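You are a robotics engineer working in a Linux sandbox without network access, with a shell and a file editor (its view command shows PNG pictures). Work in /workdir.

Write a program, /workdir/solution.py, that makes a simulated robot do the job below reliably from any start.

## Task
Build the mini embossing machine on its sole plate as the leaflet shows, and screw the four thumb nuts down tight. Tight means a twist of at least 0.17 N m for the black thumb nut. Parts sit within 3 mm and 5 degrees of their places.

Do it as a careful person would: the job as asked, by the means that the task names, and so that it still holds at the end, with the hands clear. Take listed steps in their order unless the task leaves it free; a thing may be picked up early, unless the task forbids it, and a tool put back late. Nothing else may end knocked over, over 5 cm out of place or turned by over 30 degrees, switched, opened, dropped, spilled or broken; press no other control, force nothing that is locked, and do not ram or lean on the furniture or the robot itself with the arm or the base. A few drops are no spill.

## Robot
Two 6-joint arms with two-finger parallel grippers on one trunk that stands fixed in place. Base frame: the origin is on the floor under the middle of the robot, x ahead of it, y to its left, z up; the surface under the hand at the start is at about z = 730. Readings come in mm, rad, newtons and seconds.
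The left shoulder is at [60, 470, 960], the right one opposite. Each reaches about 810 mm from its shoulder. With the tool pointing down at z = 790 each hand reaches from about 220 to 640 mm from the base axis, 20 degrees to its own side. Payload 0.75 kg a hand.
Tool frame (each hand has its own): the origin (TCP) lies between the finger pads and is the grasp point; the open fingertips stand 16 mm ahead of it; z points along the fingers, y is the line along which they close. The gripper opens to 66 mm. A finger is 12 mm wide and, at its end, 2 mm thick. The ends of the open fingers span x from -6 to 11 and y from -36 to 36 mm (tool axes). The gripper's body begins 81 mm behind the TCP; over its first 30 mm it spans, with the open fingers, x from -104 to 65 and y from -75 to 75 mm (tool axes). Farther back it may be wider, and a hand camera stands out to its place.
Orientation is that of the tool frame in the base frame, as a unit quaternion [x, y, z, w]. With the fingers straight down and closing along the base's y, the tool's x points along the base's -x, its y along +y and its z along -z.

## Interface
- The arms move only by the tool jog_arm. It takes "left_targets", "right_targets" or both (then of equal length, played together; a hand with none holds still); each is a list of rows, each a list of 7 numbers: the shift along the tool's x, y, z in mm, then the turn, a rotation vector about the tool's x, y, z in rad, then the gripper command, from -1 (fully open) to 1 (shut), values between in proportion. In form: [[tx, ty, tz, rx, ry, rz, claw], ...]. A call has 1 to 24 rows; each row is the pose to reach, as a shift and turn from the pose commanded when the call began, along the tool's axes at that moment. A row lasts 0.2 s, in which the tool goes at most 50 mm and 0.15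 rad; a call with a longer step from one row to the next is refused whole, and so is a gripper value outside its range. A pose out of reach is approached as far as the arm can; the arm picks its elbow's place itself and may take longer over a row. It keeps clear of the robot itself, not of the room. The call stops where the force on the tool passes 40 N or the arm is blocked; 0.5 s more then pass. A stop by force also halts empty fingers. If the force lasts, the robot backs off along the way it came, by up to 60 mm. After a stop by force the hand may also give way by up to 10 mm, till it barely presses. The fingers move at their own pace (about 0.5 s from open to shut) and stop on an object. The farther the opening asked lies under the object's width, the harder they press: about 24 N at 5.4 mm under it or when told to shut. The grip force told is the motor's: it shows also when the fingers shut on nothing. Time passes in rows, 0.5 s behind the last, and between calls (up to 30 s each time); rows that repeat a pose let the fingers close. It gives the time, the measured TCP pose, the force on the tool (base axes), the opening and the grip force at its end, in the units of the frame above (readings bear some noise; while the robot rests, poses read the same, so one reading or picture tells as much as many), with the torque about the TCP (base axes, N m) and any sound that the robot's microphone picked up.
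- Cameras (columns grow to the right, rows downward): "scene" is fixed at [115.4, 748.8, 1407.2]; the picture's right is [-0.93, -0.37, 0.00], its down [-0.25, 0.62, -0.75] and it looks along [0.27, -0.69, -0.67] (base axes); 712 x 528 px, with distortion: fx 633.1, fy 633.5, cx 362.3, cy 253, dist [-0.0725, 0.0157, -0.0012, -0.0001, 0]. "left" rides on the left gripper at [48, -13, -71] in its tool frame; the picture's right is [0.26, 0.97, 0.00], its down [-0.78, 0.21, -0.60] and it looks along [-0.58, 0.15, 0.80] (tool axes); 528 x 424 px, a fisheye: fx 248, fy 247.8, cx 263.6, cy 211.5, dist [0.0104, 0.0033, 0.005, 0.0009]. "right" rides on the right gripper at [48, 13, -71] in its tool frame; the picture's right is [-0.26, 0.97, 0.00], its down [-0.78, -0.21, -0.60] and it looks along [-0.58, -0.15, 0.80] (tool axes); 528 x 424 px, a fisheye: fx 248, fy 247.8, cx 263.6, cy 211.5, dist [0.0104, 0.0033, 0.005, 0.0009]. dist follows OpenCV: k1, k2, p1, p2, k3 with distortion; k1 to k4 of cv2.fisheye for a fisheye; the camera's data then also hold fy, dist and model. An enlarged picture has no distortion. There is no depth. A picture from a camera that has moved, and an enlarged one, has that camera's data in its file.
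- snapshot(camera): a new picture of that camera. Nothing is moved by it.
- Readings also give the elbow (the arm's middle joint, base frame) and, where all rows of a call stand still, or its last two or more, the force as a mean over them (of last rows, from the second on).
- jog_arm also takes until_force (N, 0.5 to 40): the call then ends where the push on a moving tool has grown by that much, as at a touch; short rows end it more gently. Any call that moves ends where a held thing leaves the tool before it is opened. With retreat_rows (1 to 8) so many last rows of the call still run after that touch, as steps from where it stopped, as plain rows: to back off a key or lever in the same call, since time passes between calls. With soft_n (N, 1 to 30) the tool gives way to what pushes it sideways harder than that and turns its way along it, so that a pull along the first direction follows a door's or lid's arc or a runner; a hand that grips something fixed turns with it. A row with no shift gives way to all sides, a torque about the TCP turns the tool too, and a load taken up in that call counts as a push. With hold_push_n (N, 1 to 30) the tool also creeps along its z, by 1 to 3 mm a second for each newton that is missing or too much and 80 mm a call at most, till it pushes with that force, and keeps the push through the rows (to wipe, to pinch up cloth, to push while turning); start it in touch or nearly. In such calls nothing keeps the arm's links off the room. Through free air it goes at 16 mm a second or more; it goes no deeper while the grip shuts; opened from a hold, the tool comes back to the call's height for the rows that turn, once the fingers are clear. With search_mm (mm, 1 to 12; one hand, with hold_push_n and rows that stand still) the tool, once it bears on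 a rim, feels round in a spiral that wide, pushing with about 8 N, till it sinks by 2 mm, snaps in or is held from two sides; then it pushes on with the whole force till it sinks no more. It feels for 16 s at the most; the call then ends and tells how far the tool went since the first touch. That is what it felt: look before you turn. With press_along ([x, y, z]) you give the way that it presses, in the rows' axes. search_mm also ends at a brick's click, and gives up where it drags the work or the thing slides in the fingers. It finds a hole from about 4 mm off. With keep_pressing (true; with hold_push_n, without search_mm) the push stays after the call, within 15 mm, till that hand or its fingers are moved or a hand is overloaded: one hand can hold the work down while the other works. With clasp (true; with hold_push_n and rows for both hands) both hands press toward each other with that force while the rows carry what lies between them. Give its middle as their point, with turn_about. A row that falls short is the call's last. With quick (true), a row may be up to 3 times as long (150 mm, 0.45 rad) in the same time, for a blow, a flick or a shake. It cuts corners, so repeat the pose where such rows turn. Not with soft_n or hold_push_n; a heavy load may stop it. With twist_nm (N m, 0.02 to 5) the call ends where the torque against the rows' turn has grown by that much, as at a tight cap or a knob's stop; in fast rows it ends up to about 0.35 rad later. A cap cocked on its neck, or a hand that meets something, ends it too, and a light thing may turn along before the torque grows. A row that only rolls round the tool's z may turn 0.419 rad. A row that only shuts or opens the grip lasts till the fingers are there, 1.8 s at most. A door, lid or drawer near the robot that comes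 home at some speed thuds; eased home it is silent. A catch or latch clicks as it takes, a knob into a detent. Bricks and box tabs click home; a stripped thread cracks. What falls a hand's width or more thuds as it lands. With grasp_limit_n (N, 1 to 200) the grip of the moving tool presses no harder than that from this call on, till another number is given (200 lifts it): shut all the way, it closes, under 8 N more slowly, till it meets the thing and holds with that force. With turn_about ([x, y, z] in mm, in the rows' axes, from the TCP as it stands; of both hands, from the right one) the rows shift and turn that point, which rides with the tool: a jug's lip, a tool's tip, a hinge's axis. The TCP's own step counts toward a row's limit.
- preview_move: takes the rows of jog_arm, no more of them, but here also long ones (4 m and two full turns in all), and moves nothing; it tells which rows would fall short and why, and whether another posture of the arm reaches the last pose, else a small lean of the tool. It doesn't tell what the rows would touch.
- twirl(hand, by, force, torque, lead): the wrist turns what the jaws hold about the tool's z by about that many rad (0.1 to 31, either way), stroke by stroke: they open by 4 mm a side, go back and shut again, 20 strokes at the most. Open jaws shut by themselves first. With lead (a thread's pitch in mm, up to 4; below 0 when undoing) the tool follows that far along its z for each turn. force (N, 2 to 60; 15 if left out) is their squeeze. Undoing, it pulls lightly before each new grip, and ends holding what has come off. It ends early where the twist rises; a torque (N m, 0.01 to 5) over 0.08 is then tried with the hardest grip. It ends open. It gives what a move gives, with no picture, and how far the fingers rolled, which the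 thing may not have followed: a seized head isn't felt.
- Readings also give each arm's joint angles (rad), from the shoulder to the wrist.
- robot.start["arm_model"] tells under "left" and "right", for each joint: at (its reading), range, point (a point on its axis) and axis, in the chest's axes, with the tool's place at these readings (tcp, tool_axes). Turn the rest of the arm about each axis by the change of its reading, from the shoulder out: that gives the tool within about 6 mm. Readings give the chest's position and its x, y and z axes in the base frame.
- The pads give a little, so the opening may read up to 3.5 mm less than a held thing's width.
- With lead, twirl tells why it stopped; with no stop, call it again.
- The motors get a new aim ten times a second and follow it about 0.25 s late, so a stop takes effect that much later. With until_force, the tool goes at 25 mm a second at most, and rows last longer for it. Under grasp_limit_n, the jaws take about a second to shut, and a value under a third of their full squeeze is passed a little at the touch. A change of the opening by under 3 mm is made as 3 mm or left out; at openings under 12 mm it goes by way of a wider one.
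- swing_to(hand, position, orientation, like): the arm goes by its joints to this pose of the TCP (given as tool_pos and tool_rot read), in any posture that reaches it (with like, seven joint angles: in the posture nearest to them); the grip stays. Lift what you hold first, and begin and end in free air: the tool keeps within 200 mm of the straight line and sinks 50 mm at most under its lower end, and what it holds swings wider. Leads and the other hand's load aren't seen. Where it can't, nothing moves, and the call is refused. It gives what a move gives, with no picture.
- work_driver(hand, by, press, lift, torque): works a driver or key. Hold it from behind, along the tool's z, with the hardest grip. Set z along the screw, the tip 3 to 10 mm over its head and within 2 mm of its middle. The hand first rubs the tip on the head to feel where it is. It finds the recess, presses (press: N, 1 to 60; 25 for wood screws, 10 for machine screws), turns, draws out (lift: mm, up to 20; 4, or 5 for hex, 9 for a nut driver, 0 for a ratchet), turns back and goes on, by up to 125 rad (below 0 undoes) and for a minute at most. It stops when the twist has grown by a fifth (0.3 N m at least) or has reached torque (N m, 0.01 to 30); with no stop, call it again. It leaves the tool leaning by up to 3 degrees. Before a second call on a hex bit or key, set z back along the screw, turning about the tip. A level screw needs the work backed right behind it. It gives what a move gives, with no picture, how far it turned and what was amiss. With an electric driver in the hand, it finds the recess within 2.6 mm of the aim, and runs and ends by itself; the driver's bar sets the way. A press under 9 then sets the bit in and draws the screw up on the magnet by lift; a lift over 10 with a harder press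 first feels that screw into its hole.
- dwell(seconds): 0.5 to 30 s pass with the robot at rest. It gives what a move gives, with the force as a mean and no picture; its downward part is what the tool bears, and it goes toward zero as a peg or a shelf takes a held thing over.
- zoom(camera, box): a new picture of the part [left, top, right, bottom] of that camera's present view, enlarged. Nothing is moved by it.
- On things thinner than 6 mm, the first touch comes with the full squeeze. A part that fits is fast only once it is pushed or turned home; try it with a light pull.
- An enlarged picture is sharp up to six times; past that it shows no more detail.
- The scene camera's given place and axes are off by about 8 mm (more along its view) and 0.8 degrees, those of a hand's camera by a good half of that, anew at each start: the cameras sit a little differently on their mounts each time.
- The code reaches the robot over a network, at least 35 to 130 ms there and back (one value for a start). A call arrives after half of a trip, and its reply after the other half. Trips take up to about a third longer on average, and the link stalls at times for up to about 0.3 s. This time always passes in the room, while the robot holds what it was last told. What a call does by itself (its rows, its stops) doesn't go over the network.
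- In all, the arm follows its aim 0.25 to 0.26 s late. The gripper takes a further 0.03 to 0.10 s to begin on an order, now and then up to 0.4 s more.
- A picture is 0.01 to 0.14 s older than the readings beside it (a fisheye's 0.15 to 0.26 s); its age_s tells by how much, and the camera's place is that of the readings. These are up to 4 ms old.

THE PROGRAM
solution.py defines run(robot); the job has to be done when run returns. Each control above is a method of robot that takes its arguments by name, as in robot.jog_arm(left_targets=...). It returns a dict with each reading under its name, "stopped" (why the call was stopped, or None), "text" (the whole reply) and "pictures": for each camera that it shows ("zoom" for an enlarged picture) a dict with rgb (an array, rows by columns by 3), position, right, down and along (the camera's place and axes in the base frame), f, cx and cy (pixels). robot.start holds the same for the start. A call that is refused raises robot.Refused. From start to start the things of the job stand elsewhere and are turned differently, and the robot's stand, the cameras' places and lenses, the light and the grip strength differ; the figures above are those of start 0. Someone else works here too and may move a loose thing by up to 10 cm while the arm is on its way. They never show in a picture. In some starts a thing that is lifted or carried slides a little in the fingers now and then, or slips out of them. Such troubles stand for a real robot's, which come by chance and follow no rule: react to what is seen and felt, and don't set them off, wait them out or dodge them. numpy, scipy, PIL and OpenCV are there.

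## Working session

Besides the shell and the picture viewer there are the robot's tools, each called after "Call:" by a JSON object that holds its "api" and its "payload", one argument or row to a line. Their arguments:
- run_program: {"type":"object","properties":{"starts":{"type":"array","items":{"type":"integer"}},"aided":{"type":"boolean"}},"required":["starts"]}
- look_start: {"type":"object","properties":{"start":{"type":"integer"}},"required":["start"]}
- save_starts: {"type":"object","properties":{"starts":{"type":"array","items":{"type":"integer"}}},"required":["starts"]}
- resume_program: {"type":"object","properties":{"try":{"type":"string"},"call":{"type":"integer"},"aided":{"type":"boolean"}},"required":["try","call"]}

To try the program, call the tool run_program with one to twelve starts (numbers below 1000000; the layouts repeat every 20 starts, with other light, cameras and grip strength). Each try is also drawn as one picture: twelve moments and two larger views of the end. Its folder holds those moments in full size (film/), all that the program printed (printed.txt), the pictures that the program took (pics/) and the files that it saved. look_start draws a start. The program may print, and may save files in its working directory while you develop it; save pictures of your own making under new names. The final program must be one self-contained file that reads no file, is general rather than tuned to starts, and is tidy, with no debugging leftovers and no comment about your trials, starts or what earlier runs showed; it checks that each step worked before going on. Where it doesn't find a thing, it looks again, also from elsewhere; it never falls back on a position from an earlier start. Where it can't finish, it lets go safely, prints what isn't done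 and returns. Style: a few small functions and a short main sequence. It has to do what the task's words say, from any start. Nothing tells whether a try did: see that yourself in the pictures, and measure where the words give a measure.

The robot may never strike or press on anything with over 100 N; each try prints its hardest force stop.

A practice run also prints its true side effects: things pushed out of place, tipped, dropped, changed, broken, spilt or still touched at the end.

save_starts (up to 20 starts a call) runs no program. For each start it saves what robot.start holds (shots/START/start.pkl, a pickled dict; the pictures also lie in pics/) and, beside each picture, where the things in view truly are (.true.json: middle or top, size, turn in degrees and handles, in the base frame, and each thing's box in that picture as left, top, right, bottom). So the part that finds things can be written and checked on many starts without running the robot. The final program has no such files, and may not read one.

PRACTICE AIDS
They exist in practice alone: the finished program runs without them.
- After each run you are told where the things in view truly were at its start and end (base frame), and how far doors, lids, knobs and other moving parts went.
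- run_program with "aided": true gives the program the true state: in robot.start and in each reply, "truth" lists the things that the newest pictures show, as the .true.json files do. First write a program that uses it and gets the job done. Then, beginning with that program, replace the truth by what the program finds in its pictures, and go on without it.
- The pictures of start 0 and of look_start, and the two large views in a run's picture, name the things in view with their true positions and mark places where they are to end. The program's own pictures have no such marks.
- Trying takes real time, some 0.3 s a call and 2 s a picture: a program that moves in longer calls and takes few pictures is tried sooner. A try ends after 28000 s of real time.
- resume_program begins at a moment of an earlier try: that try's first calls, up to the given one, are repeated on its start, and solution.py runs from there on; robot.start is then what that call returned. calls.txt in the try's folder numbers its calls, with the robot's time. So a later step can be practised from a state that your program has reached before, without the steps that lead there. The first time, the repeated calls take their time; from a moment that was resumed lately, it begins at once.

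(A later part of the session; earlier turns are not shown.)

```bash
cd /workdir && cat src/a_*.py src/b_*.py src/c_*.py
```

```text
"""Builds the mini embossing machine with two soft arms and their hand cameras.

Lengths are in mm. The world frame has its origin on the mat, under the middle of the sole plate,
and its axes along the mat's grid. Each arm calibrates itself against that grid. Parts are found
by fitting their edges to pictures, and every move of a part is planned from a set of grasps.
"""
import collections
import functools
import itertools
import types

import cv2
import numpy as np
from numpy.linalg import inv, norm
from scipy.optimize import least_squares
from scipy.spatial import ConvexHull, KDTree
from scipy.spatial.transform import Rotation

X, Y, Z = np.eye(3)


class Trouble(Exception):
    """A step did not work."""


# ---------------------------------------------------------------- geometry

def pose(shift=(0, 0, 0), turn=(0, 0, 0)):
    """4 x 4 poses from shifts and rotation vectors; both may be stacks."""
    shift, turn = np.broadcast_arrays(np.asarray(shift, float), np.asarray(turn, float))
    out = np.zeros(shift.shape[:-1] + (4, 4))
    out[..., :3, :3] = Rotation.from_rotvec(turn.reshape(-1, 3).copy()).as_matrix().reshape(turn.shape + (3,))
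    out[..., :3, 3], out[..., 3, 3] = shift, 1
    return out


def spin(axis, degrees):
    return pose(turn=np.radians(degrees)[..., None] * axis)


def vector(poses):
    """Shift and rotation vector of poses, as six numbers each."""
    turn = Rotation.from_matrix(poses[..., :3, :3].reshape(-1, 3, 3)).as_rotvec()
    return np.concatenate([poses[..., :3, 3], turn.reshape(poses.shape[:-2] + (3,))], -1)


def apply(poses, points):
    return points @ poses[..., :3, :3].swapaxes(-1, -2) + (poses[..., None, :3, 3] if poses.ndim > 2 else poses[:3, 3])


def combos(*stacks):
    """All products of one pose from each stack."""
    out = np.eye(4)[None]
    for stack in stacks:
        out = (out[:, None] @ np.reshape(stack, (-1, 4, 4))).reshape(-1, 4, 4)
    return out


def unit(v):
    return v / (norm(v, axis=-1, keepdims=True) + 1e-12)


def lattice(*axes):
    return np.array(list(itertools.product(*axes)), float)


def gap(a, b):
    """Distance (mm) and angle (degrees) between poses."""
    step = vector(inv(a) @ b)
    return norm(step[..., :3], axis=-1), np.degrees(norm(step[..., 3:], axis=-1))


def line(start, end):
    """Closely spaced poses on the straight way between two poses."""
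    step = vector(inv(start) @ end)
    steps = np.linspace(0, step, int(max(norm(step[:3]) / 2, norm(step[3:]) / .01)) + 2)[1:]
    return start @ pose(steps[:, :3], steps[:, 3:])


# ---------------------------------------------------------------- the parts

def ring(radius, count=24):
    angles = (np.arange(count) + .5) * 2 * np.pi / count
    return radius * np.c_[np.cos(angles), np.sin(angles)]


def rounded(length, width, radius):
    corners = ring(radius, 16)
    return corners + np.sign(corners) * [length / 2 - radius, width / 2 - radius]


def prism(outline, low, high, axis=2):
    return np.vstack([np.insert(np.asarray(outline, float), axis, end, axis=1) for end in (low, high)])


def circle(radius, centre, normal):
    points = np.insert(ring(radius, 16), 2, 0, axis=1) + centre
    return np.vstack([points, points[:1]]), normal


class Shape:
    """Convex solids, with outlines and thin dark ticks on their faces, cut into short edges that a picture can show."""

    def __init__(self, solids, marks=(), ticks=()):
        self.corners, self.planes, pieces, skin = np.vstack(solids), [], [], []
        for points in solids:
            hull = ConvexHull(points)
            normals = hull.equations[:, :3]
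            self.planes.append(np.unique(hull.equations.round(3), axis=0))
            for face, corners in enumerate(hull.simplices):
                a, b, c = points[corners]
                shares = lattice(*(np.linspace(0, 1, int(norm(end - a) / 2.5) + 2) for end in (b, c)))
                skin.append(a + shares[shares.sum(1) < 1.001] @ [b - a, c - a])
                for k, other in enumerate(hull.neighbors[face]):
                    if other > face and normals[face] @ normals[other] < .9995:
                        pieces += self.cut(*points[np.delete(corners, k)], normals[face], normals[other])
        for points, normal in marks:
                pieces += self.cut(a, b, normal, normal)
        self.thin = np.arange(len(pieces) + len(ticks)) >= len(pieces)
        pieces += [(middle, 4 * Y, Z, Z) for middle in ticks]
        self.middle = (self.corners.min(0) + self.corners.max(0)) / 2
        self.middles, self.steps, self.side_a, self.side_b = np.array(pieces).transpose(1, 0, 2)
        fold = (self.side_a * self.side_b).sum(1)
        self.drawn = fold > .9999
        self.sharp = (fold < .8) | self.drawn
        skin = np.vstack([self.corners, self.middles, *skin])
        self.skin = skin[np.unique(np.round(skin / 4), axis=0, return_index=True)[1]]

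    @staticmethod
    def cut(a, b, side_a, side_b):
        count = int(norm(b - a) / 4) + 1
        return [(a + (b - a) * (k + .5) / count, (b - a) / count, side_a, side_b) for k in range(count)]

    def hides(self, eye, points, grow=-.3):
        """Which points the shape, grown by so much, hides from the eye."""
        hidden = np.zeros(len(points), bool)
        for planes in self.planes:
            slope = (points - eye) @ planes[:, :3].T + 1e-9
            share = (grow - planes[:, 3] - planes[:, :3] @ eye) / slope
            hidden |= np.where(slope < 0, share, 0).max(1) < np.where(slope > 0, share, 1).min(1).clip(max=1)
        return hidden

    def edges(self, eye):
        """Indices of the edge pieces that show from the eye."""
        sight = self.middles - eye
        a, b = (self.side_a * sight).sum(1) < 0, (self.side_b * sight).sum(1) < 0
        index = np.nonzero((a != b) | (self.sharp & a))[0]
        return index[~self.hides(eye, self.middles[index])]


TIP = np.array([2, 0, 16])
GRID = 25
BOARD = np.array([[-185, -370], [135, 370]])
TABLE = -17
ROD_TOP = 110
RODS = lattice((-28, 28), (-46, 46), (0,))
BRACKETS = [lattice(sx * np.array(xs), sy * np.array(ys), (0, 7)) for sx in (-1, 1) for sy in (-1, 1)
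            for xs, ys in (((73.5, 80.5), (36.5, 63.5)), ((53.5, 80.5), (56.5, 63.5)))]
PLATE = Shape([prism(rounded(146, 112, 6), 0, 10), *BRACKETS, *(prism(ring(3, 12), 10, ROD_TOP) + rod for rod in RODS),
               *(prism(ring(3, 12), 10, 17) + pin for pin in lattice((-48, 48), (-18, 18), (0,)))])


def ground(points):
    """The height of the mat or the table under points."""
    return np.where(((points[..., :2] > BOARD[0]) & (points[..., :2] < BOARD[1])).all(-1), 0., TABLE)


def on_plate(point):
    return (abs(point[:2]) < (73, 56)).all()


def pinches(axis, width, spots, depth=5, toll=0):
    """Grasps that close along an axis of the part, at these spots, from all round: tool poses, widths and tolls."""
    facing = spin(Z, -90) if axis[0] else spin(X, 90) if axis[2] else np.eye(4)
    tools = combos(pose(spots), facing, spin(Y, np.arange(0, 360, 7.5)), spin(Z, np.array([0, 180])), pose(depth * Z - TIP))
    return tools, np.full(len(tools), width), np.full(len(tools), toll)


class Kind:
    """A kind of part: its shape and colour, the turns that leave it the same, the ways it can lie, and its grasps."""

    def __reduce__(self): return [k for k, v in globals().items() if v is self and k.isupper()][0]  # DEV

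    def __init__(self, name, count, shape, colour, same, lying, grasps, lifts=(0, 3, 6), holder=None, twins=()):
        self.name, self.count, self.shape, self.colour, self.same = name, count, shape, colour, same
        self.tips, self.lifts, self.twins = colour not in ('steel', 'black'), lifts, twins
        turns = np.array([spin(axis, degrees) for axis, degrees in lying])
        self.rests = pose(-apply(turns, shape.corners)[..., 2].min(1)[:, None] * Z
                          - apply(turns, shape.middle[None])[:, 0] * [1, 1, 0]) @ turns
        self.found_in = self.rests if holder is None else np.vstack([[pose(holder * Z)], self.rests])
        self.grasps, self.widths, self.tolls = map(np.concatenate, zip(*grasps))


def block(name, height, grooves):
    marks = [circle(4, (x, 0, z), Z if z else -Z) for x in (-28, 28) for z in (0, height)]
    for z in grooves:
        up, angles = (Z if z else -Z), np.linspace(0, np.pi, 7)[:, None]
        arc = 4.5 * (np.cos(angles) * X - np.sin(angles) * up) + z * Z
        marks += [(arc + 7 * side, side) for side in (Y, -Y)] + [(end + 7 * np.array([Y, -Y]), up) for end in arc[[0, -1]]]
    along, flips = (-26, -13, 0, 13, 26), [np.eye(4), pose(height * Z, np.pi * X)]
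    return Kind(f'{name} bearing block', 2, Shape([prism(rounded(76, 14, 4), 0, height)], marks), name,
                combos(HALF_TURN, flips[:len(grooves)]),
                [(X, 0), (X, 90), (Y, 90), (X, 180)][:5 - len(grooves)],
                [pinches(Y, 14, lattice(along, (0,), sorted({6, height / 2, height - 6, height - 11}))),
                 pinches(Y, 14, lattice((-32, 0, 32), (0,), (3, height - 3)), 3, toll=1),
                 pinches(Z, height, lattice((-16, 16, -32, 32), (0,), (height / 2,)), 3),
                 pinches(Z, height, lattice((-16, 16, -33, 33), (-4, 4), (height / 2,)), 2, toll=1)],
                lifts=(0, 6, 12, 20, 30, 42, 56, 70), twins=flips)


HALF_TURN = spin(Z, np.array([0, 180]))
ROLLER = np.vstack([prism(ring(10.8), -36, 36, 1), prism(ring(9.8), -37, 37, 1)]), prism(ring(4.1, 12), -53.7, 53.7, 1)
CRANK = (prism(np.vstack([ring(7.6, 16), ring(7.6, 16) - [0, 36.5]]), -62.3, -56.5, 1),
         prism(ring(6.5, 12) - [0, 36.5], -86, -62.3, 1))
ROLLER_GRASPS = pinches(X, 22, lattice((0,), (-12, 0, 12), (0,)), 7)
TEAL, CREAM, ORANGE = block('teal', 20, [20]), block('cream', 42, [0, 42]), block('orange', 24, [0])
PLAIN = Kind('plain roller', 1, Shape(ROLLER), 'steel', combos(HALF_TURN, spin(Y, np.arange(0, 360, 10))), [(X, 0)],
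             [ROLLER_GRASPS], holder=21.8)
CRANKED = Kind('roller with crank', 1, Shape(ROLLER + CRANK), 'steel', np.eye(4)[None], [(Y, 83), (Y, -83)],
               [(spin(Y, roll) @ ROLLER_GRASPS[0], *ROLLER_GRASPS[1:]) for roll in range(-90, 90, 10)], holder=50)
BED_SHAPE = Shape([prism([(-28, 0), (20, 0), (28, 23), (28, 27.2), (25.2, 30), (-28, 30)], -29, 29, 1)],
                  [(lattice((-25.5, 22.5), (-26, 26), (30,))[[0, 1, 3, 2, 0]], Z)],
                  [*lattice(np.arange(-23.1, 21, 4.8), (-24, 24), (30,)), *lattice((-3.9, 20.1), (-20, 20), (30,))])
BED = Kind('feed bed', 2, BED_SHAPE, 'cream', np.eye(4)[None], [(X, 0), (X, 180), (X, 90), (X, -90), (Y, -90)],
           [pinches(Y, 58, lattice((-15, 0, 15), (0,), (9, 16, 23))), pinches(X, 56, lattice((0,), (-14, 0, 14), (26,)), 2),
            pinches(Z, 30, lattice((-15, 0, 12), (-15, 0, 15), (15,)))],
           lifts=(0, 3, 6, 8, 10), twins=combos(spin(Z, np.arange(0, 360, 90)), pose(np.outer((-1, 2), X))))
HOOD_SHAPE = Shape([prism(lattice((-38, 38), (-53, 53)), 0, 6), prism(rounded(12, 38, 4), 6, 24)],
                   [circle(3.9, rod + 6 * Z, Z) for rod in RODS])
HOOD = Kind('hood', 1, HOOD_SHAPE, 'teal', HALF_TURN, [(X, 0)], [pinches(X, 12, lattice((0,), (-9, 0, 9), (15, 18)))], holder=8.2)
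NUT_SHAPE = Shape([prism(ring(6.6, 16), 0, 9),
                   np.vstack([prism(ring(11.6, 16), 10.5, 20.3), prism(ring(11.3, 16), 21, 21), prism(ring(6.6, 16), 8, 8)])],
                  [circle(3.3, (0, 0, 21), Z), circle(3.3, (0, 0, 0), -Z)])
NUT = Kind('thumb nut', 4, NUT_SHAPE, 'black', spin(Z, np.arange(0, 360, 15)), [(X, 0), (X, 180), (X, 90), (X, 62)],
           [pinches(Y, 23, [[0, 0, 15.5]]), pinches(Y, 23, [[0, 0, 15.5]], 2, toll=.5), pinches(Y, 13, [[0, 0, 3.5]], 2, toll=.5)],
           lifts=(7,))
KINDS = HOOD, TEAL, ORANGE, NUT, CRANKED, PLAIN, BED, CREAM
LEAFLET = ((TEAL, pose([(0, 46, 10), (0, -46, 10)])), (PLAIN, pose([(0, 0, 30)])), (BED, combos(HALF_TURN, pose((41, 0, 10)))),
           (CREAM, pose([(0, 46, 30), (0, -46, 30)])), (CRANKED, pose([(0, 0, 72)])), (ORANGE, pose([(0, 46, 72), (0, -46, 72)])),
           (HOOD, pose([(0, 0, 96)])), (NUT, pose(RODS + 102 * Z)))


# ---------------------------------------------------------------- pictures

class Picture:
    """A hand camera's picture, with the camera's pose in the world."""

    def __init__(self, data, camera):
        self.rgb, self.camera, self.blockers = np.asarray(data['rgb']), camera, []
        self.focal = np.array([data['f'], data.get('fy', data['f'])])
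        self.centre = np.array([data['cx'], data['cy']])
        self.fisheye = np.r_[1, data['dist']][::-1] if data.get('model') == 'fisheye' else None

    def project(self, points):
        local = apply(inv(self.camera), points)
        if self.fisheye is None:
            return local[..., :2] / np.maximum(local[..., 2:], 1e-3) * self.focal + self.centre
        angle = np.arctan2(norm(local[..., :2], axis=-1, keepdims=True), local[..., 2:])
        return unit(local[..., :2]) * angle * np.polyval(self.fisheye, angle ** 2) * self.focal + self.centre

    def rays(self, pixels):
        """Directions in the camera's frame."""
        flat = (pixels - self.centre) / self.focal
        angle = radius = norm(flat, axis=-1, keepdims=True)
        if self.fisheye is None:
            angle = np.arctan(radius)
        else:
            for _ in range(5):
                angle = radius / np.polyval(self.fisheye, angle ** 2)
        return np.concatenate([unit(flat) * np.sin(angle), np.cos(angle)], -1)

    def on_level(self, pixels, height):
        """The world points at that height which the pixels show."""
        rays, eye = self.rays(pixels) @ self.camera[:3, :3].T, self.camera[:3, 3]
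        return eye + rays * (height - eye[2]) / np.minimum(rays[..., 2:], -1e-3)

    def tones(self):
        """The picture without its thin bright lines."""
        return blur(cv2.morphologyEx(blur(np.sqrt(self.rgb + np.float32(8)), .6), cv2.MORPH_OPEN, np.ones((5, 5))), .6)

    def grey(self):
        """The colour of the mat, from the greyish pixels where it should be."""
        pixels = lattice(*(np.arange(4, size, 8) for size in self.rgb.shape[1::-1]))
        colours = self.rgb[tuple(pixels.astype(int).T[::-1])].astype(float)
        mat = (ground(self.on_level(pixels, 0)) == 0) & (np.ptp(colours, axis=1) < .25 * colours.max(1)) & (colours.max(1) > 75)
        return np.median(colours[mat], axis=0) if mat.sum() > 50 else np.full(3, np.median(colours))

    def shows(self, points):
        """Which points lie in the picture and aren't hidden by the fingers or other known things."""
        pixels = self.project(points)
        good = ((pixels >= 4) & (pixels < np.array(self.rgb.shape[1::-1]) - 5)).all(-1)
        for shape, place in self.blockers:
            back = inv(place)
            good[good] = ~shape.hides(apply(back, self.camera[:3, 3]), apply(back, points[good]), grow=.7)
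        return good


def blur(image, sigma):
    return cv2.GaussianBlur(image, (0, 0), sigma)


def slope(image, dx, dy):
    return cv2.Sobel(image, cv2.CV_32F, dx, dy, ksize=3, scale=(dx + dy) / 8)


def grid_lines(picture):
    """Points on thin bright lines over grey, and the lines' directions there."""
    rgb = picture.rgb.astype(np.float32)
    grey = blur(np.log(rgb.mean(2) + 25), 1.1)
    gx, gy, xx, yy, xy = (slope(grey, *order) for order in ((1, 0), (0, 1), (2, 0), (0, 2), (1, 1)))
    weight = np.clip(np.hypot((xx - yy) / 2, xy) - (xx + yy) / 2, 0, .02) ** 2 / (np.hypot(yy - xx, 2 * xy) + 1e-9)
    angle = np.arctan2(blur(-2 * xy * weight, 2.5), blur((yy - xx) * weight, 2.5)) / 2
    nx, ny = np.cos(angle), np.sin(angle)
    curve = xx * nx * nx + 2 * xy * nx * ny + yy * ny * ny
    offset = -(gx * nx + gy * ny) / np.minimum(curve, -1e-6)
    colour, smooth = blur(rgb, 2), blur(grey, 2.5)
    good = ((curve < -.003) & (abs(offset) * np.maximum(abs(nx), abs(ny)) < .5) & (colour.mean(2) > 45)
            & (colour[..., 0] < 1.2 * colour[..., 2]) & (colour[..., 0] > .7 * colour[..., 2])
            & (np.hypot(slope(smooth, 1, 0), slope(smooth, 0, 1)) < .015))
    _, labels, stats, _ = cv2.connectedComponentsWithStats(good.astype(np.uint8))
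    good &= (stats[:, cv2.CC_STAT_AREA] >= 6)[labels]
    normals = np.c_[nx[good], ny[good]]
    return np.argwhere(good)[:, ::-1] + offset[good][:, None] * normals, normals[:, ::-1] * [1, -1]


def wrap(value, period=GRID):
    return (value + period / 2) % period - period / 2


def rough_camera(camera, rays, planes):
    """Turns the camera till the lines run along x or y, then shifts it till they fall on the grid."""
    turn, each = camera[:3, :3], np.arange(len(rays))
    for scale in (.15, .12, .1, .07, .05, .04, .03, .03):
        normals, sight = planes @ turn.T, rays @ turn.T
        errors = normals[:, :2] / np.sqrt(1 - sight[:, :2] ** 2)
        along = abs(errors).argmin(1)
        weight = 1 / (1 + (errors[each, along] / scale) ** 2) ** 2
        jacobian = np.cross(normals, np.eye(3)[along]) / np.sqrt(1 - sight[each, along, None] ** 2)
        step = np.linalg.solve(jacobian.T * weight @ jacobian + 2 * np.eye(3), jacobian.T * weight @ errors[each, along])
        turn = pose(turn=-step)[:3, :3] @ turn
    heights, best = camera[2, 3] + np.arange(-35, 35, 1.), (-1, camera)
    for tilt in pose(turn=lattice((-.03, 0, .03), (-.03, 0, .03), (0,)))[:, :3, :3]:
        sight = rays @ (tilt @ turn).T
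        waves = np.exp(-2j * np.pi / GRID * np.outer(heights, sight[each, 1 - along] / sight[:, 2]).astype(np.float32))
        sums = waves @ ((weight * sight[:, 2] ** 4)[:, None] * np.eye(2)[1 - along])
        k = abs(sums).sum(1).argmax()
        if abs(sums[k]).sum() > best[0]:
            found = pose([*camera[:2, 3] + wrap(-np.angle(sums[k]) * GRID / 2 / np.pi - camera[:2, 3]), heights[k]])
            found[:3, :3] = tilt @ turn
            best = abs(sums[k]).sum(), found
    return best[1]


def fit_grid(picture, rough):
    """Corrects the picture's camera pose by the mat's grid. Tells how many line points agree."""
    pixels, directions = grid_lines(picture)
    reach = 60 if rough else 3
    spots = picture.on_level(pixels, 0)
    keep = (norm(spots - picture.camera[:3, 3], axis=1) < 2.2 * picture.camera[2, 3]) & (
        (spots[:, :2] > BOARD[0] + 10 - reach) & (spots[:, :2] < BOARD[1] - 10 + reach)).all(1)
    if keep.sum() < 60:
        return 0
    rays = picture.rays(pixels[keep])
    planes = unit(np.cross(rays, picture.rays(pixels[keep] + directions[keep])))
    camera = rough_camera(picture.camera, rays, planes) if rough else picture.camera
    skew = (planes @ camera[:3, :3].T)[:, :2]
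    axis, straight = np.eye(3)[abs(skew).argmax(1)], abs(skew).min(1) < .2
    prior, moved = np.diag(1 / np.repeat((10, .1) if rough else (1, .004), 3) ** 2), np.zeros(6)
    for scale in (5, 4, 3, 2, 1.5, 1.2, .8, .5, .5, .5)[0 if rough else 2:]:
        sight = rays @ camera[:3, :3].T
        length = camera[2, 3] / -sight[:, 2:]
        across = axis - Z * (axis * sight).sum(1, keepdims=True) / sight[:, 2:]
        zoom = picture.focal[0] / (length * norm(across, axis=1, keepdims=True))
        errors = wrap(((camera[:3, 3] + sight * length) * axis).sum(1)) * zoom[:, 0]
        jacobian = np.c_[across, np.cross(sight * length, across)] * zoom
        weight = straight / (1 + (errors / scale) ** 2) ** 2
        step = -np.linalg.solve(jacobian.T * weight @ jacobian + prior, jacobian.T * weight @ errors + prior @ moved)
        moved += step
        camera = pose(camera[:3, 3] + step[:3], step[3:]) @ pose(-camera[:3, 3]) @ camera
    agree = int((weight > .25).sum())
    if agree < max(60, .45 * straight.sum()):
        return 0
    picture.camera = camera
    return agree
```

```bash
cd /workdir && cat src/d_*.py
```

```text
# ---------------------------------------------------------------- the arms

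UPPER_ARM, FOREARM, HAND = 305.9, 300, 200
LIMITS = np.array([[-2.9, .18, .27, -2.95, .3, -2.95], [2.9, 2.6, 2.6, 2.95, 2.1, 2.95]])
PLAY, SHOULDER = np.array([2.8, 19, 5.5, 2.2, 3.8, 3]) / 1000, np.eye(6)[1]
OPEN = 66
SAFE_HEIGHT = 138
HAND_BOXES = np.array([[[-21, -76, -103], [21, 76, -76]], [[-34, -45, -230], [34, 45, -96]],
                       [[36, -32, -130], [73, 32, -64]], [[0, -32, -140], [73, 32, -94]],
                       [[-111, -26, -140], [0, 26, -97]]], np.float32)
# Spread of the calibration's numbers: shoulder place and tilt, joint offsets, camera mount.
SPREAD = np.r_[100, 100, 8, .005, .005, .02, .012, .012, .04, .04, .04, 4, 4, 7, .008, .008, .008]


def forward(joints):
    """Tool poses, from the shoulder, for azimuth, elevation, elbow bend and the wrist's roll, pitch and roll."""
    out = np.eye(4)
    for k, (axis, length) in enumerate(zip((Z, -Y, Y, X, Y, X), (0, UPPER_ARM, FOREARM, 0, HAND, 0))):
        out = out @ pose(turn=joints[..., k, None] * axis) @ pose(length * X)
    return out @ spin(Y, 90)


def inverse(tools):
    x, y, z, place = (tools[..., :3, k] for k in range(4))
    wrist = place - HAND * z
    azimuth = np.arctan2(wrist[..., 1], wrist[..., 0])
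    bend = np.arccos(np.clip(((wrist ** 2).sum(-1) - UPPER_ARM ** 2 - FOREARM ** 2) / (2 * UPPER_ARM * FOREARM), -1, 1))
    elevation = (np.arctan2(wrist[..., 2], norm(wrist[..., :2], axis=-1))
                 + np.arctan2(FOREARM * np.sin(bend), UPPER_ARM + FOREARM * np.cos(bend)))
    rise = elevation - bend
    fore = np.stack([np.cos(rise) * np.cos(azimuth), np.cos(rise) * np.sin(azimuth), np.sin(rise)], -1)
    side = np.stack([-np.sin(azimuth), np.cos(azimuth), 0 * azimuth], -1)
    return np.stack([azimuth, elevation, bend, np.arctan2((z * side).sum(-1), (z * np.cross(side, fore)).sum(-1)),
                     np.arccos(np.clip((z * fore).sum(-1), -1, 1)),
                     np.arctan2((y * fore).sum(-1), -(x * fore).sum(-1))], -1)


def finger(opening, sign, length=70):
    """Corners of a finger, in the tool's frame."""
    return np.array([[TIP[0] + x * (4.5 + .35 * back), sign * (opening / 2 + y), TIP[2] - back]
                     for back in (0, length) for x in (-1, 1) for y in (.115 * back, min(2 + .49 * back, 28.5))])


FINGERS = {sign: Shape([finger(0, sign)]) for sign in (-1, 1)}


def hand_corners(opening):
    return np.vstack([finger(opening, -1), finger(opening, 1), *(lattice(*box.T) for box in HAND_BOXES)])


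class Arm:
    """One arm with its camera. It takes and gives true poses in the world."""

    def __init__(self, robot, side):
        self.robot, self.side, start = robot, side, robot.start
        self.shoulder = np.add(start['chest position'], start['arm_model'][side]['point'][1])
        self.expected = np.r_[self.shoulder - (450, 0, 730 - TABLE), np.zeros(14)]
        self.errors, self.local, self.fixes = self.expected.copy(), np.eye(4), []
        self.opening, self.asked, self.load, self.play = OPEN, OPEN, np.zeros((0, 3)), np.zeros(6)
        self.update(start)
        data = start['pictures'][side]
        camera = pose(data['position'] - self.shoulder,
                      Rotation.from_matrix(np.array([data['right'], data['down'], data['along']]).T).as_rotvec())
        self.given_mount = inv(self.read) @ camera
        self.lens = Picture(data, self.camera)

    def update(self, reply):
        def reading(name):
            return np.array(reply[f'{self.side}_{name}'], float)
        self.read = pose(reading('tool_pos') - self.shoulder, Rotation.from_quat(reading('tool_rot')).as_rotvec())
        self.joints, self.width = inverse(self.read), float(reading('width'))
        self.force, self.moment, self.stopped = reading('wrist_force'), reading('moment'), reply['stopped']

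    def model(self, joints, errors):
        return pose(errors[:3], [*errors[3:5], 0]) @ forward(joints + errors[5:11])

    def mount(self, errors):
        return self.given_mount @ pose(errors[11:14], errors[14:])

    @property
    def tool(self):
        return self.local @ self.model(self.joints, self.errors)

    @property
    def camera(self):
        return self.tool @ self.mount(self.errors)

    def solve(self, tools):
        """The joint readings at which the tool truly stands at these poses."""
        return inverse(inv(self.local @ pose(self.errors[:3], [*self.errors[3:5], 0])) @ tools) - self.errors[5:11]

    def slack(self, tools):
        """How far (rad) these poses are inside the joints' limits."""
        joints = self.solve(tools)
        return np.minimum(joints - LIMITS[0], LIMITS[1] - joints).min(-1)

    def calibrate(self, afresh=False):
        """Fits the arm's errors to all camera poses that the grid gave. The first of them tells which cell is which."""
        joints, seen = map(np.array, zip(*self.fixes))

        def misfit(errors, spread):
            cameras = self.model(joints, errors) @ self.mount(errors)
            shift = seen[:, :3, 3] - cameras[:, :3, 3]
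            shift[1:, :2] = wrap(shift[1:, :2])
            shift[1:, :2] /= spread
            return np.r_[shift.ravel() / .5, vector(inv(cameras) @ seen)[:, 3:].ravel() / .0025,
                         (errors - self.expected) / SPREAD]
        for spread in (1e3, 10, 3, 1) if afresh else (1,):
            self.errors = least_squares(misfit, self.errors, x_scale=SPREAD, args=(spread,), max_nfev=25 if afresh else 4,
                                        loss='soft_l1' if spread > 10 else 'cauchy', f_scale=2).x

    def picture(self, data):
        picture = Picture(data, self.camera)
        picture.blockers = [(shape, self.tool @ pose(sign * self.width / 2 * Y)) for sign, shape in FINGERS.items()]
        return picture

    def snapshot(self):
        return self.picture(self.robot.snapshot(camera=self.side)['pictures'][self.side])

    def look(self):
        """Takes a picture and lets the grid in it correct where the arm believes it is."""
        picture = self.snapshot()
        if fit_grid(picture, rough=False) or fit_grid(picture, rough=True):
            if gap(picture.camera, self.camera)[0] < 6:
                self.fixes.append((self.joints, picture.camera))
                self.calibrate()
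                self.local = picture.camera @ inv(self.model(self.joints, self.errors) @ self.mount(self.errors))
        picture.camera = self.lens.camera = self.camera
        return picture

    def zoom(self, point, span):
        """An enlarged picture of so many mm around a point."""
        self.lens.camera = self.camera
        half = np.clip(self.lens.focal[0] * span / 2 / norm(point - self.camera[:3, 3]), 36, 170)
        middle = np.clip(self.lens.project(point), half, np.array(self.lens.rgb.shape[1::-1]) - half)
        box = [int(v) for v in np.r_[middle, middle].round() + int(half) * np.array([-1, -1, 1, 1])]
        return self.picture(self.robot.zoom(camera=self.side, box=box)['pictures']['zoom'])

    def jog(self, rows, **options):
        """Plays rows of shifts and turns. A change of the opening comes first."""
        rows = rows if self.opening == self.asked else [np.zeros(6), *rows]
        targets = [[*map(float, row), float(1 - 2 * self.opening / OPEN)] for row in rows]
        self.asked = self.opening
        self.update(self.robot.jog_arm(**{f'{self.side}_targets': targets}, **options))

    def follow(self, path, pace=40, **options):
        """Drives through joint readings, at most so many mm a row. False if it was stopped.
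        The command runs ahead of each joint by the play that the joint's friction leaves."""
        path = np.vstack([self.joints, path])
        progress = np.r_[0, np.cumsum(abs(np.diff(path, axis=0)).max(1) + 1e-9)]
        marks = np.linspace(0, progress[-1], int(progress[-1] / .004) + 2)
        path = np.array([np.interp(marks, progress, angles) for angles in path.T]).T
        radius = (UPPER_ARM * np.cos(path[:, 1]) + FOREARM * np.cos(path[:, 1] - path[:, 2]))[:, None]
        bands, plays = PLAY * np.where(SHOULDER, .5 + radius / 1050, 1), [self.play]
        for step, band in zip(np.diff(path, axis=0), bands):
            plays.append(np.clip(plays[-1] + step * band / .002, -band, band))
        aim, ahead = forward(self.joints + self.play), forward(path + plays)
        gone, k = np.r_[0, np.cumsum(norm(np.diff(forward(path)[:, :3, 3], axis=0), axis=1))], 0
        while k < len(path) - 1:
            steps, rows = vector(inv(aim) @ ahead), [np.zeros(6)]
            while k < len(path) - 1 and len(rows) < 23 and norm(rows[-1][3:]) < 2.7:
                sizes = norm((steps[k + 1:] - rows[-1]).reshape(-1, 2, 3), axis=2) / [46, .14]
                k += max(np.r_[(sizes > 1).any(1) | (gone[k + 1:] - gone[k] > pace), True].argmax(), 1)
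                rows.append(steps[k])
            self.jog(rows[1:] + rows[-1:], **options)
            aim = aim @ pose(rows[-1][:3], rows[-1][3:])
            if self.stopped:
                self.play = -SHOULDER * (radius[k] - 290) / 15000
                return False
        play = inverse(aim) - self.joints
        play += .5 * np.clip(plays[-1] - play, -.008, .008) * (abs(plays[-1]) > .9 * bands[-1])
        self.play = np.clip(play, -bands[-1] - .01, bands[-1] + .01)
        return True

    def move(self, tool, **options):
        """A straight move."""
        return self.follow(self.solve(line(self.tool, tool)), **options)

    def settle(self, tool, within=.6, tries=5):
        """Corrects the pose till the soft joints have brought the tool there."""
        for _ in range(tries):
            distance, angle = gap(self.tool, tool)
            if max(distance, angle * .7) < within or not self.move(tool, pace=25):
                break
        return not self.stopped

    def lowest(self, tools):
        return apply(tools, np.vstack([hand_corners(OPEN), self.load]))[..., 2].min(-1)

    def raised(self, tool):
        """The pose lifted over everything on the table, and drawn in where the arm needs that."""
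        lifted = pose(Z * max(SAFE_HEIGHT - self.lowest(tool), 0)) @ tool
        inward = unit((self.errors[:3] - tool[:3, 3] + HAND * tool[:3, 2]) * [1, 1, 0])
        choices = pose(np.arange(0, 100, 5)[:, None] * inward) @ lifted
        return choices[(self.solve(choices)[:, 2] > LIMITS[0, 2]).argmax()]

    def travel(self, tool):
        """Goes up, over and down to a pose."""
        start, end = self.raised(self.tool), self.raised(tool)
        shares = np.linspace(0, 1, 300)[:, None]
        for hump in np.arange(0, .8, .04):
            over = self.solve(start) * (1 - shares) + self.solve(end) * shares
            over[:, 1:3] += hump * np.sin(np.pi * shares) ** .7 * [1, .6]
            if self.lowest(self.model(over[::6], self.errors)).min() > SAFE_HEIGHT - 6:
                break
        path = np.vstack([self.solve(line(self.tool, start)), over])
        if not (self.follow(path) and (gap(end, tool)[0] < 1 or self.move(tool, pace=30))):
            raise Trouble(f'the {self.side} arm met something on its way')

    def grip(self, opening):
        self.opening = opening
        self.jog(np.zeros((1, 6)))

    def viewpoints(self, point, distance):
        """Poses in reach from which the camera sees a point from above, clear of the fingers, and their slants."""
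        ray = self.lens.rays(self.lens.centre - [0, 55])
        aimed = pose(turn=np.cross(ray, Z) / norm(ray[:2]) * np.arccos(ray[2])) @ inv(self.mount(self.errors))
        slants = np.radians(np.vstack([[0, 0], ring(12, 8), ring(24, 8), ring(36, 12)]))
        tools = combos(pose(point, np.c_[slants, 0 * slants[:, 0]]), spin(Z, np.arange(0, 360, 20)),
                       pose(distance * Z, np.pi * X) @ aimed)
        good = (self.slack(tools) > .12) & (self.lowest(tools) > SAFE_HEIGHT - 10)
        return tools[good], np.repeat(norm(slants, axis=1), 18)[good]

    def view(self, point, distance=260, unlike=()):
        """Goes to see a point: steeply and with little travel, or else as unlike some earlier joint readings as may be."""
        for farther in (0, 30, 60):
            tools, slants = self.viewpoints(np.asarray(point, float), distance + farther)
            if len(tools):
                joints = self.solve(tools)
                cost = 6 * slants + abs(joints - self.joints).max(1)
                for earlier in unlike:
                    cost += 8 * np.exp(-norm((joints - earlier) * [0, 0, 0, 1.5, 1.5, .7], axis=1))
                self.travel(tools[cost.argmin()])
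                return True
        return False

    def park(self):
        sign = np.sign(self.shoulder[1])
        home = np.array([-.3 * sign, 1.3, 1.5, 0, 1.2, np.clip(self.joints[5], -2.5, 2.5)])
        if abs(self.joints - home).max() > .15:
            self.travel(self.model(home, self.errors))
```

```bash
cd /workdir && cat src/e_*.py src/f_*.py src/g_*.py
```

```text
# ---------------------------------------------------------------- finding things

def edge_maps(rgb, slack):
    """For eight directions, how clearly an edge runs that way near each pixel. Thin bright lines don't count."""
    image = blur(cv2.morphologyEx(blur(np.sqrt(rgb + np.float32(8)), .5), cv2.MORPH_OPEN, np.ones((3, 3))), .6)
    gx, gy = slope(image, 1, 0), slope(image, 0, 1)
    xx, yy, xy = (gx * gx).sum(2), (gy * gy).sum(2), (gx * gy).sum(2)
    rise, direction, maps = np.hypot(xx - yy, 2 * xy), np.arctan2(2 * xy, xx - yy), []
    for angle in np.arange(8) * np.pi / 8:
        across = np.array([round(np.cos(angle)), -round(np.sin(angle))])
        crest = (rise >= np.roll(rise, across, (0, 1))) & (rise >= np.roll(rise, -across, (0, 1)))
        clear = crest * rise / (rise + .12) * np.clip(-2.5 * np.cos(direction - 2 * angle) - 1.3, 0, 1)
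        maps.append(blur(cv2.dilate(clear.astype(np.float32), np.ones((slack, slack))), .6))
    return np.array(maps)


def find_plate(picture):
    """The grid crossing on which the sole plate stands, if the picture shows it."""
    maps, eye = edge_maps(picture.rgb, 5), picture.camera[:3, 3]
    crossings = np.round(eye / GRID) * GRID * [1, 1, 0] + GRID * lattice(range(-10, 11), range(-10, 11), (0,))
    index = PLATE.edges(300 * Z)
    index = index[PLATE.middles[index, 2] < 11]
    pixels, ends = (picture.project(crossings[:, None] + PLATE.middles[index] + k * PLATE.steps[index]) for k in (0, 1))
    bins = np.round(np.arctan2(*(ends - pixels).T[::-1]).T * 8 / np.pi).astype(int) % 8
    seen = ((pixels >= 0) & (pixels < np.array(maps.shape[:0:-1]) - 1)).all(-1)
    u, v = (pixels.round().astype(int) * seen[..., None]).transpose(2, 0, 1)
    scores = (maps[bins, v, u] * seen).mean(1)
    second, best = np.sort(scores)[-2:]
    return crossings[scores.argmax()] if best > .45 and best > 1.25 * second else None


def calibrate(arm):
    """Finds the sole plate, makes it the origin, and learns the arm's errors from a round of views."""
    sign = np.sign(arm.shoulder[1])
    for spot in ((0, 30), (50, -50), (-50, 110), (60, 60), (-60, -50), (0, 180), (0, -130)):
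        if arm.view([spot[0], sign * spot[1], 0], 250):
            picture = arm.snapshot()
            plate = find_plate(picture) if fit_grid(picture, rough=True) else None
            if plate is not None:
                break
    else:
        raise Trouble(f'the {arm.side} camera does not find the sole plate')
    arm.expected[:3] -= plate
    arm.errors = arm.expected.copy()
    arm.fixes = [(arm.joints, pose(-plate) @ picture.camera)]
    for spot in ((-110, 60), (0, 140), (-80, 250), (40, 260), (-110, 150), (-40, 60), (-20, 200), (-100, 220), (0, 100)):
        arm.calibrate(afresh=True)
        if len(arm.fixes) == 7:
            return
        if arm.view([spot[0], sign * spot[1], 0], 250, unlike=[joints for joints, _ in arm.fixes]):
            picture = arm.snapshot()
            if fit_grid(picture, rough=True):
                arm.fixes.append((arm.joints, picture.camera))
    raise Trouble(f'the {arm.side} camera does not see the grid')


Match = collections.namedtuple('Match', 'evidence share place')
LYING = np.diag([5, 5, .3, .002, .002, .15])
FREE = np.diag([5, 5, 8, .15, .15, .15])


def find_edges(picture, shape, place, reach):
    """For the shape's visible edge pieces: where they are, their normals and lengths in the picture,
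    and how far off and how clear the best edge within reach (pixels) is."""
    index = shape.edges(apply(inv(place), picture.camera[:3, 3]))
    points = apply(place, shape.middles[index])
    pixels = picture.project(points)
    along = picture.project(points + shape.steps[index] @ place[:3, :3].T) - pixels
    good = picture.shows(points) & (norm(along, axis=1) > .5)
    if good.sum() < 8:
        return None
    points, pixels, along = points[good], pixels[good], along[good]
    normals, offsets = unit(along)[:, ::-1] * [1, -1], np.arange(-reach - 2, reach + 3)
    spots = (pixels[:, None, None] + normals[:, None, None] * offsets[:, None, None]
             + along[:, None, None] * np.linspace(-.4, .4, 5)[:, None]).astype(np.float32).reshape(len(points), -1, 2)
    values = cv2.remap(picture.tones, spots, None, cv2.INTER_LINEAR, borderMode=cv2.BORDER_REPLICATE)
    values = values.reshape(len(points), -1, 5, 3).mean(2)
    rise = np.where(shape.thin[index[good], None], 3 * (values[:, 2:] + values[:, :-2] - 2 * values[:, 1:-1]).sum(2).clip(0),
                    norm(values[:, 2:] - values[:, :-2], axis=2))
    before, here, after = rise[:, :-2], rise[:, 1:-1], rise[:, 2:]
    peak = (here > before) & (here >= after)
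    offsets = offsets[2:-2] + peak * .5 * (before - after) / np.minimum(before - 2 * here + after, -1e-6)
    clear = peak * np.tanh((here / .45) ** 2)
    best = np.arange(len(points)), (clear * here ** .25 * np.exp(-(offsets / reach) ** 2)).argmax(1)
    return points, normals, norm(along, axis=1), offsets[best], clear[best], shape.drawn[index[good]]


def fit(picture, shape, start, spread, reaches=(12, 8, 6, 4, 3, 3)):
    """Moves a shape from its start pose till its edges lie on the picture's. The spread (6 x n) holds the likely
    shifts and turns about the shape's middle, in world axes. Gives the pose and the share of edges borne out."""
    middle, moved, place = apply(start, shape.middle), np.zeros(spread.shape[1]), start
    for reach in reaches:
        found = find_edges(picture, shape, place, reach)
        if found is None:
            return Match(-1e3, 0, start)
        points, normals, lengths, offsets, clear, drawn = found
        pixels = picture.project(points)
        slopes = np.stack([((picture.project(points + .1 * axis) - pixels) * normals).sum(1) * 10 for axis in (X, Y, Z)], 1)
        jacobian, step = np.c_[slopes, np.cross(points - apply(place, shape.middle), slopes)] @ spread, 0 * moved
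        for _ in range(6):
            errors = offsets - jacobian @ step
            weight = clear * lengths.clip(max=12) / 12 / (1 + (errors / reach * 2.5) ** 2) ** 2 * (3 / reach) ** 2
            step += np.linalg.solve(jacobian.T * weight @ jacobian + np.eye(len(step)), jacobian.T * weight @ errors - moved - step)
        moved += step
        place = pose(middle + spread[:3] @ moved, spread[3:] @ moved) @ pose(-middle) @ start
    across, along = (abs(((pixels[:, None] - pixels) * way).sum(2)) for way in (normals, normals[:, ::-1] * [1, -1]))
    crowd = (np.exp(-(across / 2.5) ** 2) * (1 - along / lengths).clip(0)).sum(1)
    lengths = lengths / crowd * norm(middle - picture.camera[:3, 3]) / picture.focal[0]
    borne = (clear * np.exp(-(errors / 2) ** 2)) @ lengths
    return Match(borne - np.where(drawn, .25, .4) @ lengths, borne / lengths.sum(), place)


def colour_maps(rgb, grey):
    """How well colours suit each paint, from 0 to 1, given the colour of the mat."""
    r, g, b = np.moveaxis(np.log((rgb + 4.) / (grey + 4.)), -1, 0)
    warmth, light = r - b, (r + g + b) / 3
    rules = {'teal': -warmth - .25, 'orange': np.minimum(warmth - .5, 2 * (r - g - .27)),
             'cream': np.minimum(.33 - abs(warmth - .08), light + .6), 'steel': .35 - abs(warmth),
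             'black': np.minimum(.45 - abs(warmth), -.25 - light), 'wood': np.minimum(warmth - .17, light + .8)}
    return {name: np.clip(.5 + 5 * rule, 0, 1) for name, rule in rules.items()}


class Plan:
    """A picture redrawn as if from straight above."""

    def __init__(self, picture, middle, half, step):
        self.eye, self.step, self.corner = picture.camera[:3, 3], step, middle[:2] - half
        size = int(2 * half / step)
        self.spots = np.dstack([np.indices((size, size)).T * step + self.corner, np.zeros((size, size))])
        pixels = picture.project(self.spots).astype(np.float32)
        self.rgb = cv2.remap(blur(picture.rgb, max(.5, step * picture.focal[0] / self.eye[2] / 2.5)), pixels, None, cv2.INTER_LINEAR)
        seen = picture.shows(self.spots[1::3, 1::3].reshape(-1, 3)).astype(np.float32)
        self.seen = cv2.resize(seen.reshape(int(len(seen) ** .5), -1), (size, size)) > .9
        self.edges = np.where(self.seen, edge_maps(self.rgb, 3), np.float32(.25))
        self.colours = colour_maps(blur(self.rgb.astype(np.float32), 1), picture.grey)

    def guesses(self, kind, count):
        """The poses at which the outline of a kind of part, seen from above, fits best."""
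        found, size = [], len(self.rgb)
        for rest in kind.found_in:
            index = kind.shape.edges(apply(inv(rest), 1e4 * Z))
            points, steps = apply(rest, kind.shape.middles[index]), kind.shape.steps[index] @ rest[:3, :3].T
            height = np.median(points[:, 2])
            keep = (abs(points[:, 2] - height) < 8) & (norm(steps[:, :2], axis=1) > .7) & ~kind.shape.drawn[index]
            points, steps = points[keep], steps[keep]
            scale = self.eye[2] / (self.eye[2] - height + 5) / self.step
            reach = int(norm(points[:, :2], axis=1).max() * scale) + 2
            edges = [np.pad(edges, reach, constant_values=.25) for edges in self.edges]
            paint = np.pad(np.where(self.seen, self.colours[kind.colour], .5).astype(np.float32), reach, constant_values=.5)
            best, yaws = np.zeros((size, size), np.float32), np.zeros((size, size))
            for yaw in np.arange(0, 180, 6 if reach * self.step > 25 else 20):
                turned, run = apply(spin(Z, yaw), points)[:, :2] * scale, apply(spin(Z, yaw), steps)
                bins = np.round(np.arctan2(run[:, 1], run[:, 0]) * 8 / np.pi).astype(int) % 8
                score = sum(edges[k][v:v + size, u:u + size] for k, (u, v) in zip(bins, turned.round().astype(int) + reach))
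                inner = (turned[::4] * .6).round().astype(int) + reach
                score *= sum(paint[v:v + size, u:u + size] for u, v in inner) / len(inner) / len(bins)
                yaws[score > best], best = yaw, np.maximum(best, score)
            peaks = np.argwhere((best == cv2.dilate(best, np.ones((9, 9)))) & (best > .3) & self.seen)
            for v, u in sorted(peaks, key=lambda peak: -best[tuple(peak)])[:count]:
                spots = [self.eye + (self.spots[v, u] - self.eye) * (1 - (height + level) / self.eye[2]) - height * Z
                         for level in (0, TABLE)]
                spot = spots[int(ground(spots[0]) < 0)]
                found.append((best[v, u], pose(spot, np.radians(yaws[v, u]) * Z) @ rest))
        return sorted(found, key=lambda guess: -guess[0])


def paint(picture, kind, place):
    """How well the colour at a pose suits a kind of part, from 0 to 1."""
    points = apply(place, (kind.shape.skin[::3] + kind.shape.middle * .25) / 1.25)
    pixels = picture.project(points)[picture.shows(points)].round().astype(int)
    colours = picture.rgb[pixels[:, 1], pixels[:, 0]]
    return colour_maps(colours, picture.grey)[kind.colour].mean() if len(colours) > len(points) / 3 else 0


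def ways_to_lie(kind, rest, spot):
    """Poses in which a part may rest at a spot: flat on the mat or the table, or leaning off the board's edge."""
    inside, ways = np.r_[spot[:2] - BOARD[0], BOARD[1] - spot[:2]], [(0, ground(spot))]
    if abs(inside.min()) < 15 + norm(kind.shape.corners - kind.shape.middle, axis=1).max():
        ways = [(0, 0), *((tilt, TABLE) for tilt in (0, 12, 22, 32)[:4 if kind.tips else 1])]
    for tilt, level in ways:
        poses = combos(spin([-Y, X, Y, -X][inside.argmin()], tilt), spin(Z, np.arange(0, 360, 15 if kind is NUT else 5)), rest)
        sunk = apply(poses, kind.shape.corners)[..., 2].min(1) * (tilt > 0)
        yield from np.split(pose((level - sunk)[:, None] * Z) @ poses, 4)


def sweep(picture, kind, spot, reach=14):
    """Slides the outline of a part, resting in each of its ways, over the picture near a spot. Gives the best poses."""
    shape, eye, pixel = kind.shape, picture.camera[:3, 3], picture.project(spot)
    shrink = (.8 if kind is NUT else 1.5) * picture.focal[0] / norm(spot - eye)
    small = cv2.resize(picture.rgb, None, fx=1 / shrink, fy=1 / shrink, interpolation=cv2.INTER_AREA)
    seen = picture.shows(picture.on_level((lattice(*map(range, small.shape[:2]))[:, ::-1] + .5) * shrink, spot[2]))
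    painted = cv2.dilate(colour_maps(small, picture.grey)[kind.colour], np.ones((3, 3)))
    maps = np.pad((edge_maps(small, 2) * (.3 + .7 * painted) - .25) * seen.reshape(small.shape[:2]), [(0, 0)] + [(2 * reach + 1,) * 2] * 2)
    windows = np.lib.stride_tricks.sliding_window_view(maps, (2 * reach + 1,) * 2, axis=(1, 2))

    def slide(place):
        middle = apply(place, shape.middle)
        place = pose(picture.on_level(pixel, middle[2]) - middle) @ place
        index = shape.edges(apply(inv(place), eye))
        index = index[~shape.drawn[index] | (kind is NUT)]
        index = index[::len(index) // 70 + 1]
        a, b = (picture.project(apply(place, shape.middles[index] + k * shape.steps[index])) / shrink for k in (0, 1))
        bins = np.round(np.arctan2(*(b - a).T[::-1]) * 8 / np.pi).astype(int) % 8
        u, v = (a.astype(int) + reach + 1).clip(0, np.array(windows.shape[2:0:-1]) - 1).T
        score = np.tensordot(norm(b - a, axis=1) / norm(b - a, axis=1).sum(), windows[bins, v, u], 1)
        shift = (np.array(np.unravel_index(score.argmax(), score.shape)[::-1]) - reach) * shrink
        return score.max(), pose(picture.on_level(pixel + shift, middle[2]) - picture.on_level(pixel, middle[2])) @ place

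    for k, rest in enumerate(kind.found_in):
        found = [max(map(slide, poses), key=lambda entry: entry[0]) for poses in ways_to_lie(kind, rest, spot)]
        yield from (place for _, place in sorted(found, key=lambda entry: -entry[0])[:3 if k else 10])


def best_of(matches):
    return max(matches, key=lambda match: match.evidence)


def identify(picture, kind, spot, known=()):
    """The best match for a kind of part near a spot: lying flat in one of its ways, or else at a slant."""
    def refine(starts, spread):
        matches = [fit(picture, kind.shape, place, spread, (8, 6, 4, 3, 3)) for place in starts]
        return matches + [fit(picture, kind.shape, best_of(matches).place @ twin, spread, (5, 4, 3, 3)) for twin in kind.twins]

    flat = refine([*known, *sweep(picture, kind, spot)], LYING)
    best = best_of(flat)
    if kind.tips:
        slanted = best_of(refine([match.place for match in sorted(flat, key=lambda match: -match.evidence)[:12]], FREE))
        best = slanted if slanted.evidence > best.evidence + .6 * len(kind.shape.middles) ** .5 else best
    known = any(norm(apply(place, kind.shape.middle) - apply(best.place, kind.shape.middle)) < 6 for place in known)
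    colour = 1 if known else min(1, 1.5 * paint(picture, kind, best.place))
    return best._replace(share=best.share * colour * (1.1 if kind.colour == 'steel' else 1))


# ---------------------------------------------------------------- what stands where

CLEAR, SURE, LIKELY = .76, .69, .52
VIEWS = (-90, 90), (60, 110), (50, 330), (-100, 340)
MORE_VIEWS = (-20, 220), (-20, 440), (-170, 220), (0, 0), (110, 220), (-180, 30), (-150, 480), (80, 480), (-20, 580)
FARTHEST = 190
BOARD_RIM = Shape([prism(lattice(*BOARD.T), -1, 0)]).middles


class Part:
    def __init__(self, kind, place, share=1.):
        self.kind, self.place, self.share, self.stopping = kind, place, share, False
        self.middle, self.skin = apply(place, kind.shape.middle), apply(place, kind.shape.skin)
        self.cells = set(map(tuple, np.round(self.skin[:, :2] / 5)))

    def overlaps(self, other):
        return len(self.cells & other.cells) > .4 * min(len(self.cells), len(other.cells))


def cradle(part):
    """Points on the wooden cradle of a roller that lies in one."""
    height = part.place[2, 3]
    if part.kind.colour != 'steel' or height < 18:
        return np.zeros((0, 3))
    across = np.cross(part.place[:3, 1], Z)
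    points = lattice(range(-18, 19, 4), (-47, -42, -37, 37, 42, 47), np.arange(height + 6, 0, -5))
    return points @ [across, part.place[:3, 1], Z] + part.place[:3, 3] * [1, 1, 0]


def find_pegs(plan):
    """Points on the small wooden pegs that stand on the mat."""
    wood = (plan.colours['wood'] > .5) & plan.seen
    _, _, stats, centres = cv2.connectedComponentsWithStats(wood.astype(np.uint8))
    spots = np.insert(centres[(stats[:, cv2.CC_STAT_AREA] > 3) & (stats[:, 2:4].max(1) < 10)] * plan.step + plan.corner, 2, 0, axis=1)
    spots += (plan.eye - spots) * 5 / plan.eye[2]
    spots = spots[(ground(spots + 6) == 0) & (ground(spots - 6) == 0) & (norm(spots - plan.eye, axis=1) < 1.35 * plan.eye[2])]
    return (spots[:, None] * [1, 1, 0] + prism(ring(3, 6), 3, 7)).reshape(-1, 3)


class Bench:
    """The arms, the loose parts, the parts that are built in, and what else is in the way."""

    def __init__(self, robot):
        self.arms = Arm(robot, 'left'), Arm(robot, 'right')
        self.sightings, self.built, self.pegs, self.cradles = [], [], np.zeros((0, 3)), np.zeros((0, 3))
        self.lost_at = np.zeros(2)

    def use(self, arm):
        """Makes room for an arm."""
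        self.arms[arm is self.arms[0]].park()
        return arm

    def obstacles(self, without=None):
        parts = [part.skin for part in self.loose + self.built if part is not without]
        return np.vstack([PLATE.skin, BOARD_RIM, self.pegs, self.cradles, *parts]).astype(np.float32)

    def close_up(self, arm, point, span=150):
        """An enlarged picture that knows what the machine hides in it."""
        picture = arm.zoom(point, span)
        if norm(point[:2]) < 180:
            picture.blockers += [(PLATE, np.eye(4)), *((part.kind.shape, part.place) for part in self.built)]
        return picture

    @property
    def loose(self):
        """The best sightings that go together. The roller with the crank comes first, as it holds the plain one's shape."""
        ranked, parts = sorted(self.sightings, key=lambda part: -part.share), []
        for part in [part for part in ranked if part.kind is CRANKED][:1] + ranked:
            if sum(other.kind is part.kind for other in parts + self.built) < part.kind.count and not any(map(part.overlaps, parts)):
                parts.append(part)
        return parts

    def forget(self, part):
        self.sightings = [other for other in self.sightings if not other.overlaps(part)]
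        self.lost_at = part.middle[:2]

    def missing(self, kind, share=SURE):
        return kind.count - sum(part.kind is kind and part.share > share for part in self.loose + self.built)

    def doubts(self, kind):
        """Sightings of a kind that a second look may bear out."""
        parts = [part for part in self.loose if part.share > SURE]
        known = len(parts)
        for part in sorted(self.sightings, key=lambda part: -part.share):
            if part.kind is kind and not any(map(part.overlaps, parts)):
                parts.append(part)
        return parts[known:known + 3]

    def scan(self, spot, kinds=KINDS, unlike=False):
        """Looks down on a spot and notes the pegs and the parts of these kinds around it."""
        arm = self.use(self.arms[int(spot[1] < 0)])
        if not arm.view([*spot, 0], 270, unlike=[arm.joints] * unlike):
            return
        picture = arm.look()
        plan = Plan(picture, np.array([*spot, 0]), 190, 1.6)
        self.pegs = np.vstack([self.pegs, find_pegs(plan)])
        for kind in kinds:
            tried = [part for part in self.loose if part.share > CLEAR and part.kind is not PLAIN]
            if not self.missing(kind, CLEAR):
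                continue
            guesses = [Part(kind, place) for score, place in plan.guesses(kind, 5) if score > .44]
            for guess in [part for part in self.doubts(kind) if norm(part.middle[:2] - spot) < 60] + guesses:
                if not on_plate(guess.middle) and guess.middle[0] < FARTHEST and not any(map(guess.overlaps, tried)):
                    match = identify(self.close_up(arm, guess.middle, 90 if kind is NUT else 170), kind, guess.middle)
                    tried.append(guess)
                    if match.share > LIKELY:
                        self.sightings.append(Part(kind, match.place, match.share))

    def find(self, kind):
        """The loose parts of a kind; while some are missing, it looks round, from where one was last lost outward."""
        spots = sorted(((x, sign * y) for x, y in VIEWS + MORE_VIEWS for sign in (1, -1)), key=lambda spot: norm(spot - self.lost_at))
        for spot in [self.lost_at] * self.lost_at.any().item() + [part.middle[:2] for part in self.doubts(kind)] + spots:
            if not self.missing(kind):
                break
            self.scan(spot, [kind], unlike=True)
        found = [part for part in self.loose if part.kind is kind]
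        if not found:
            raise Trouble(f'no {kind.name} is to be seen')
        return found

    def survey(self):
        for arm, sign in zip(self.arms, (1, -1)):
            calibrate(self.use(arm))
            for x, y in VIEWS:
                self.scan((x, sign * y))
        for kind in KINDS:
            self.find(kind)
        self.cradles = np.vstack([cradle(part) for part in self.loose])
```

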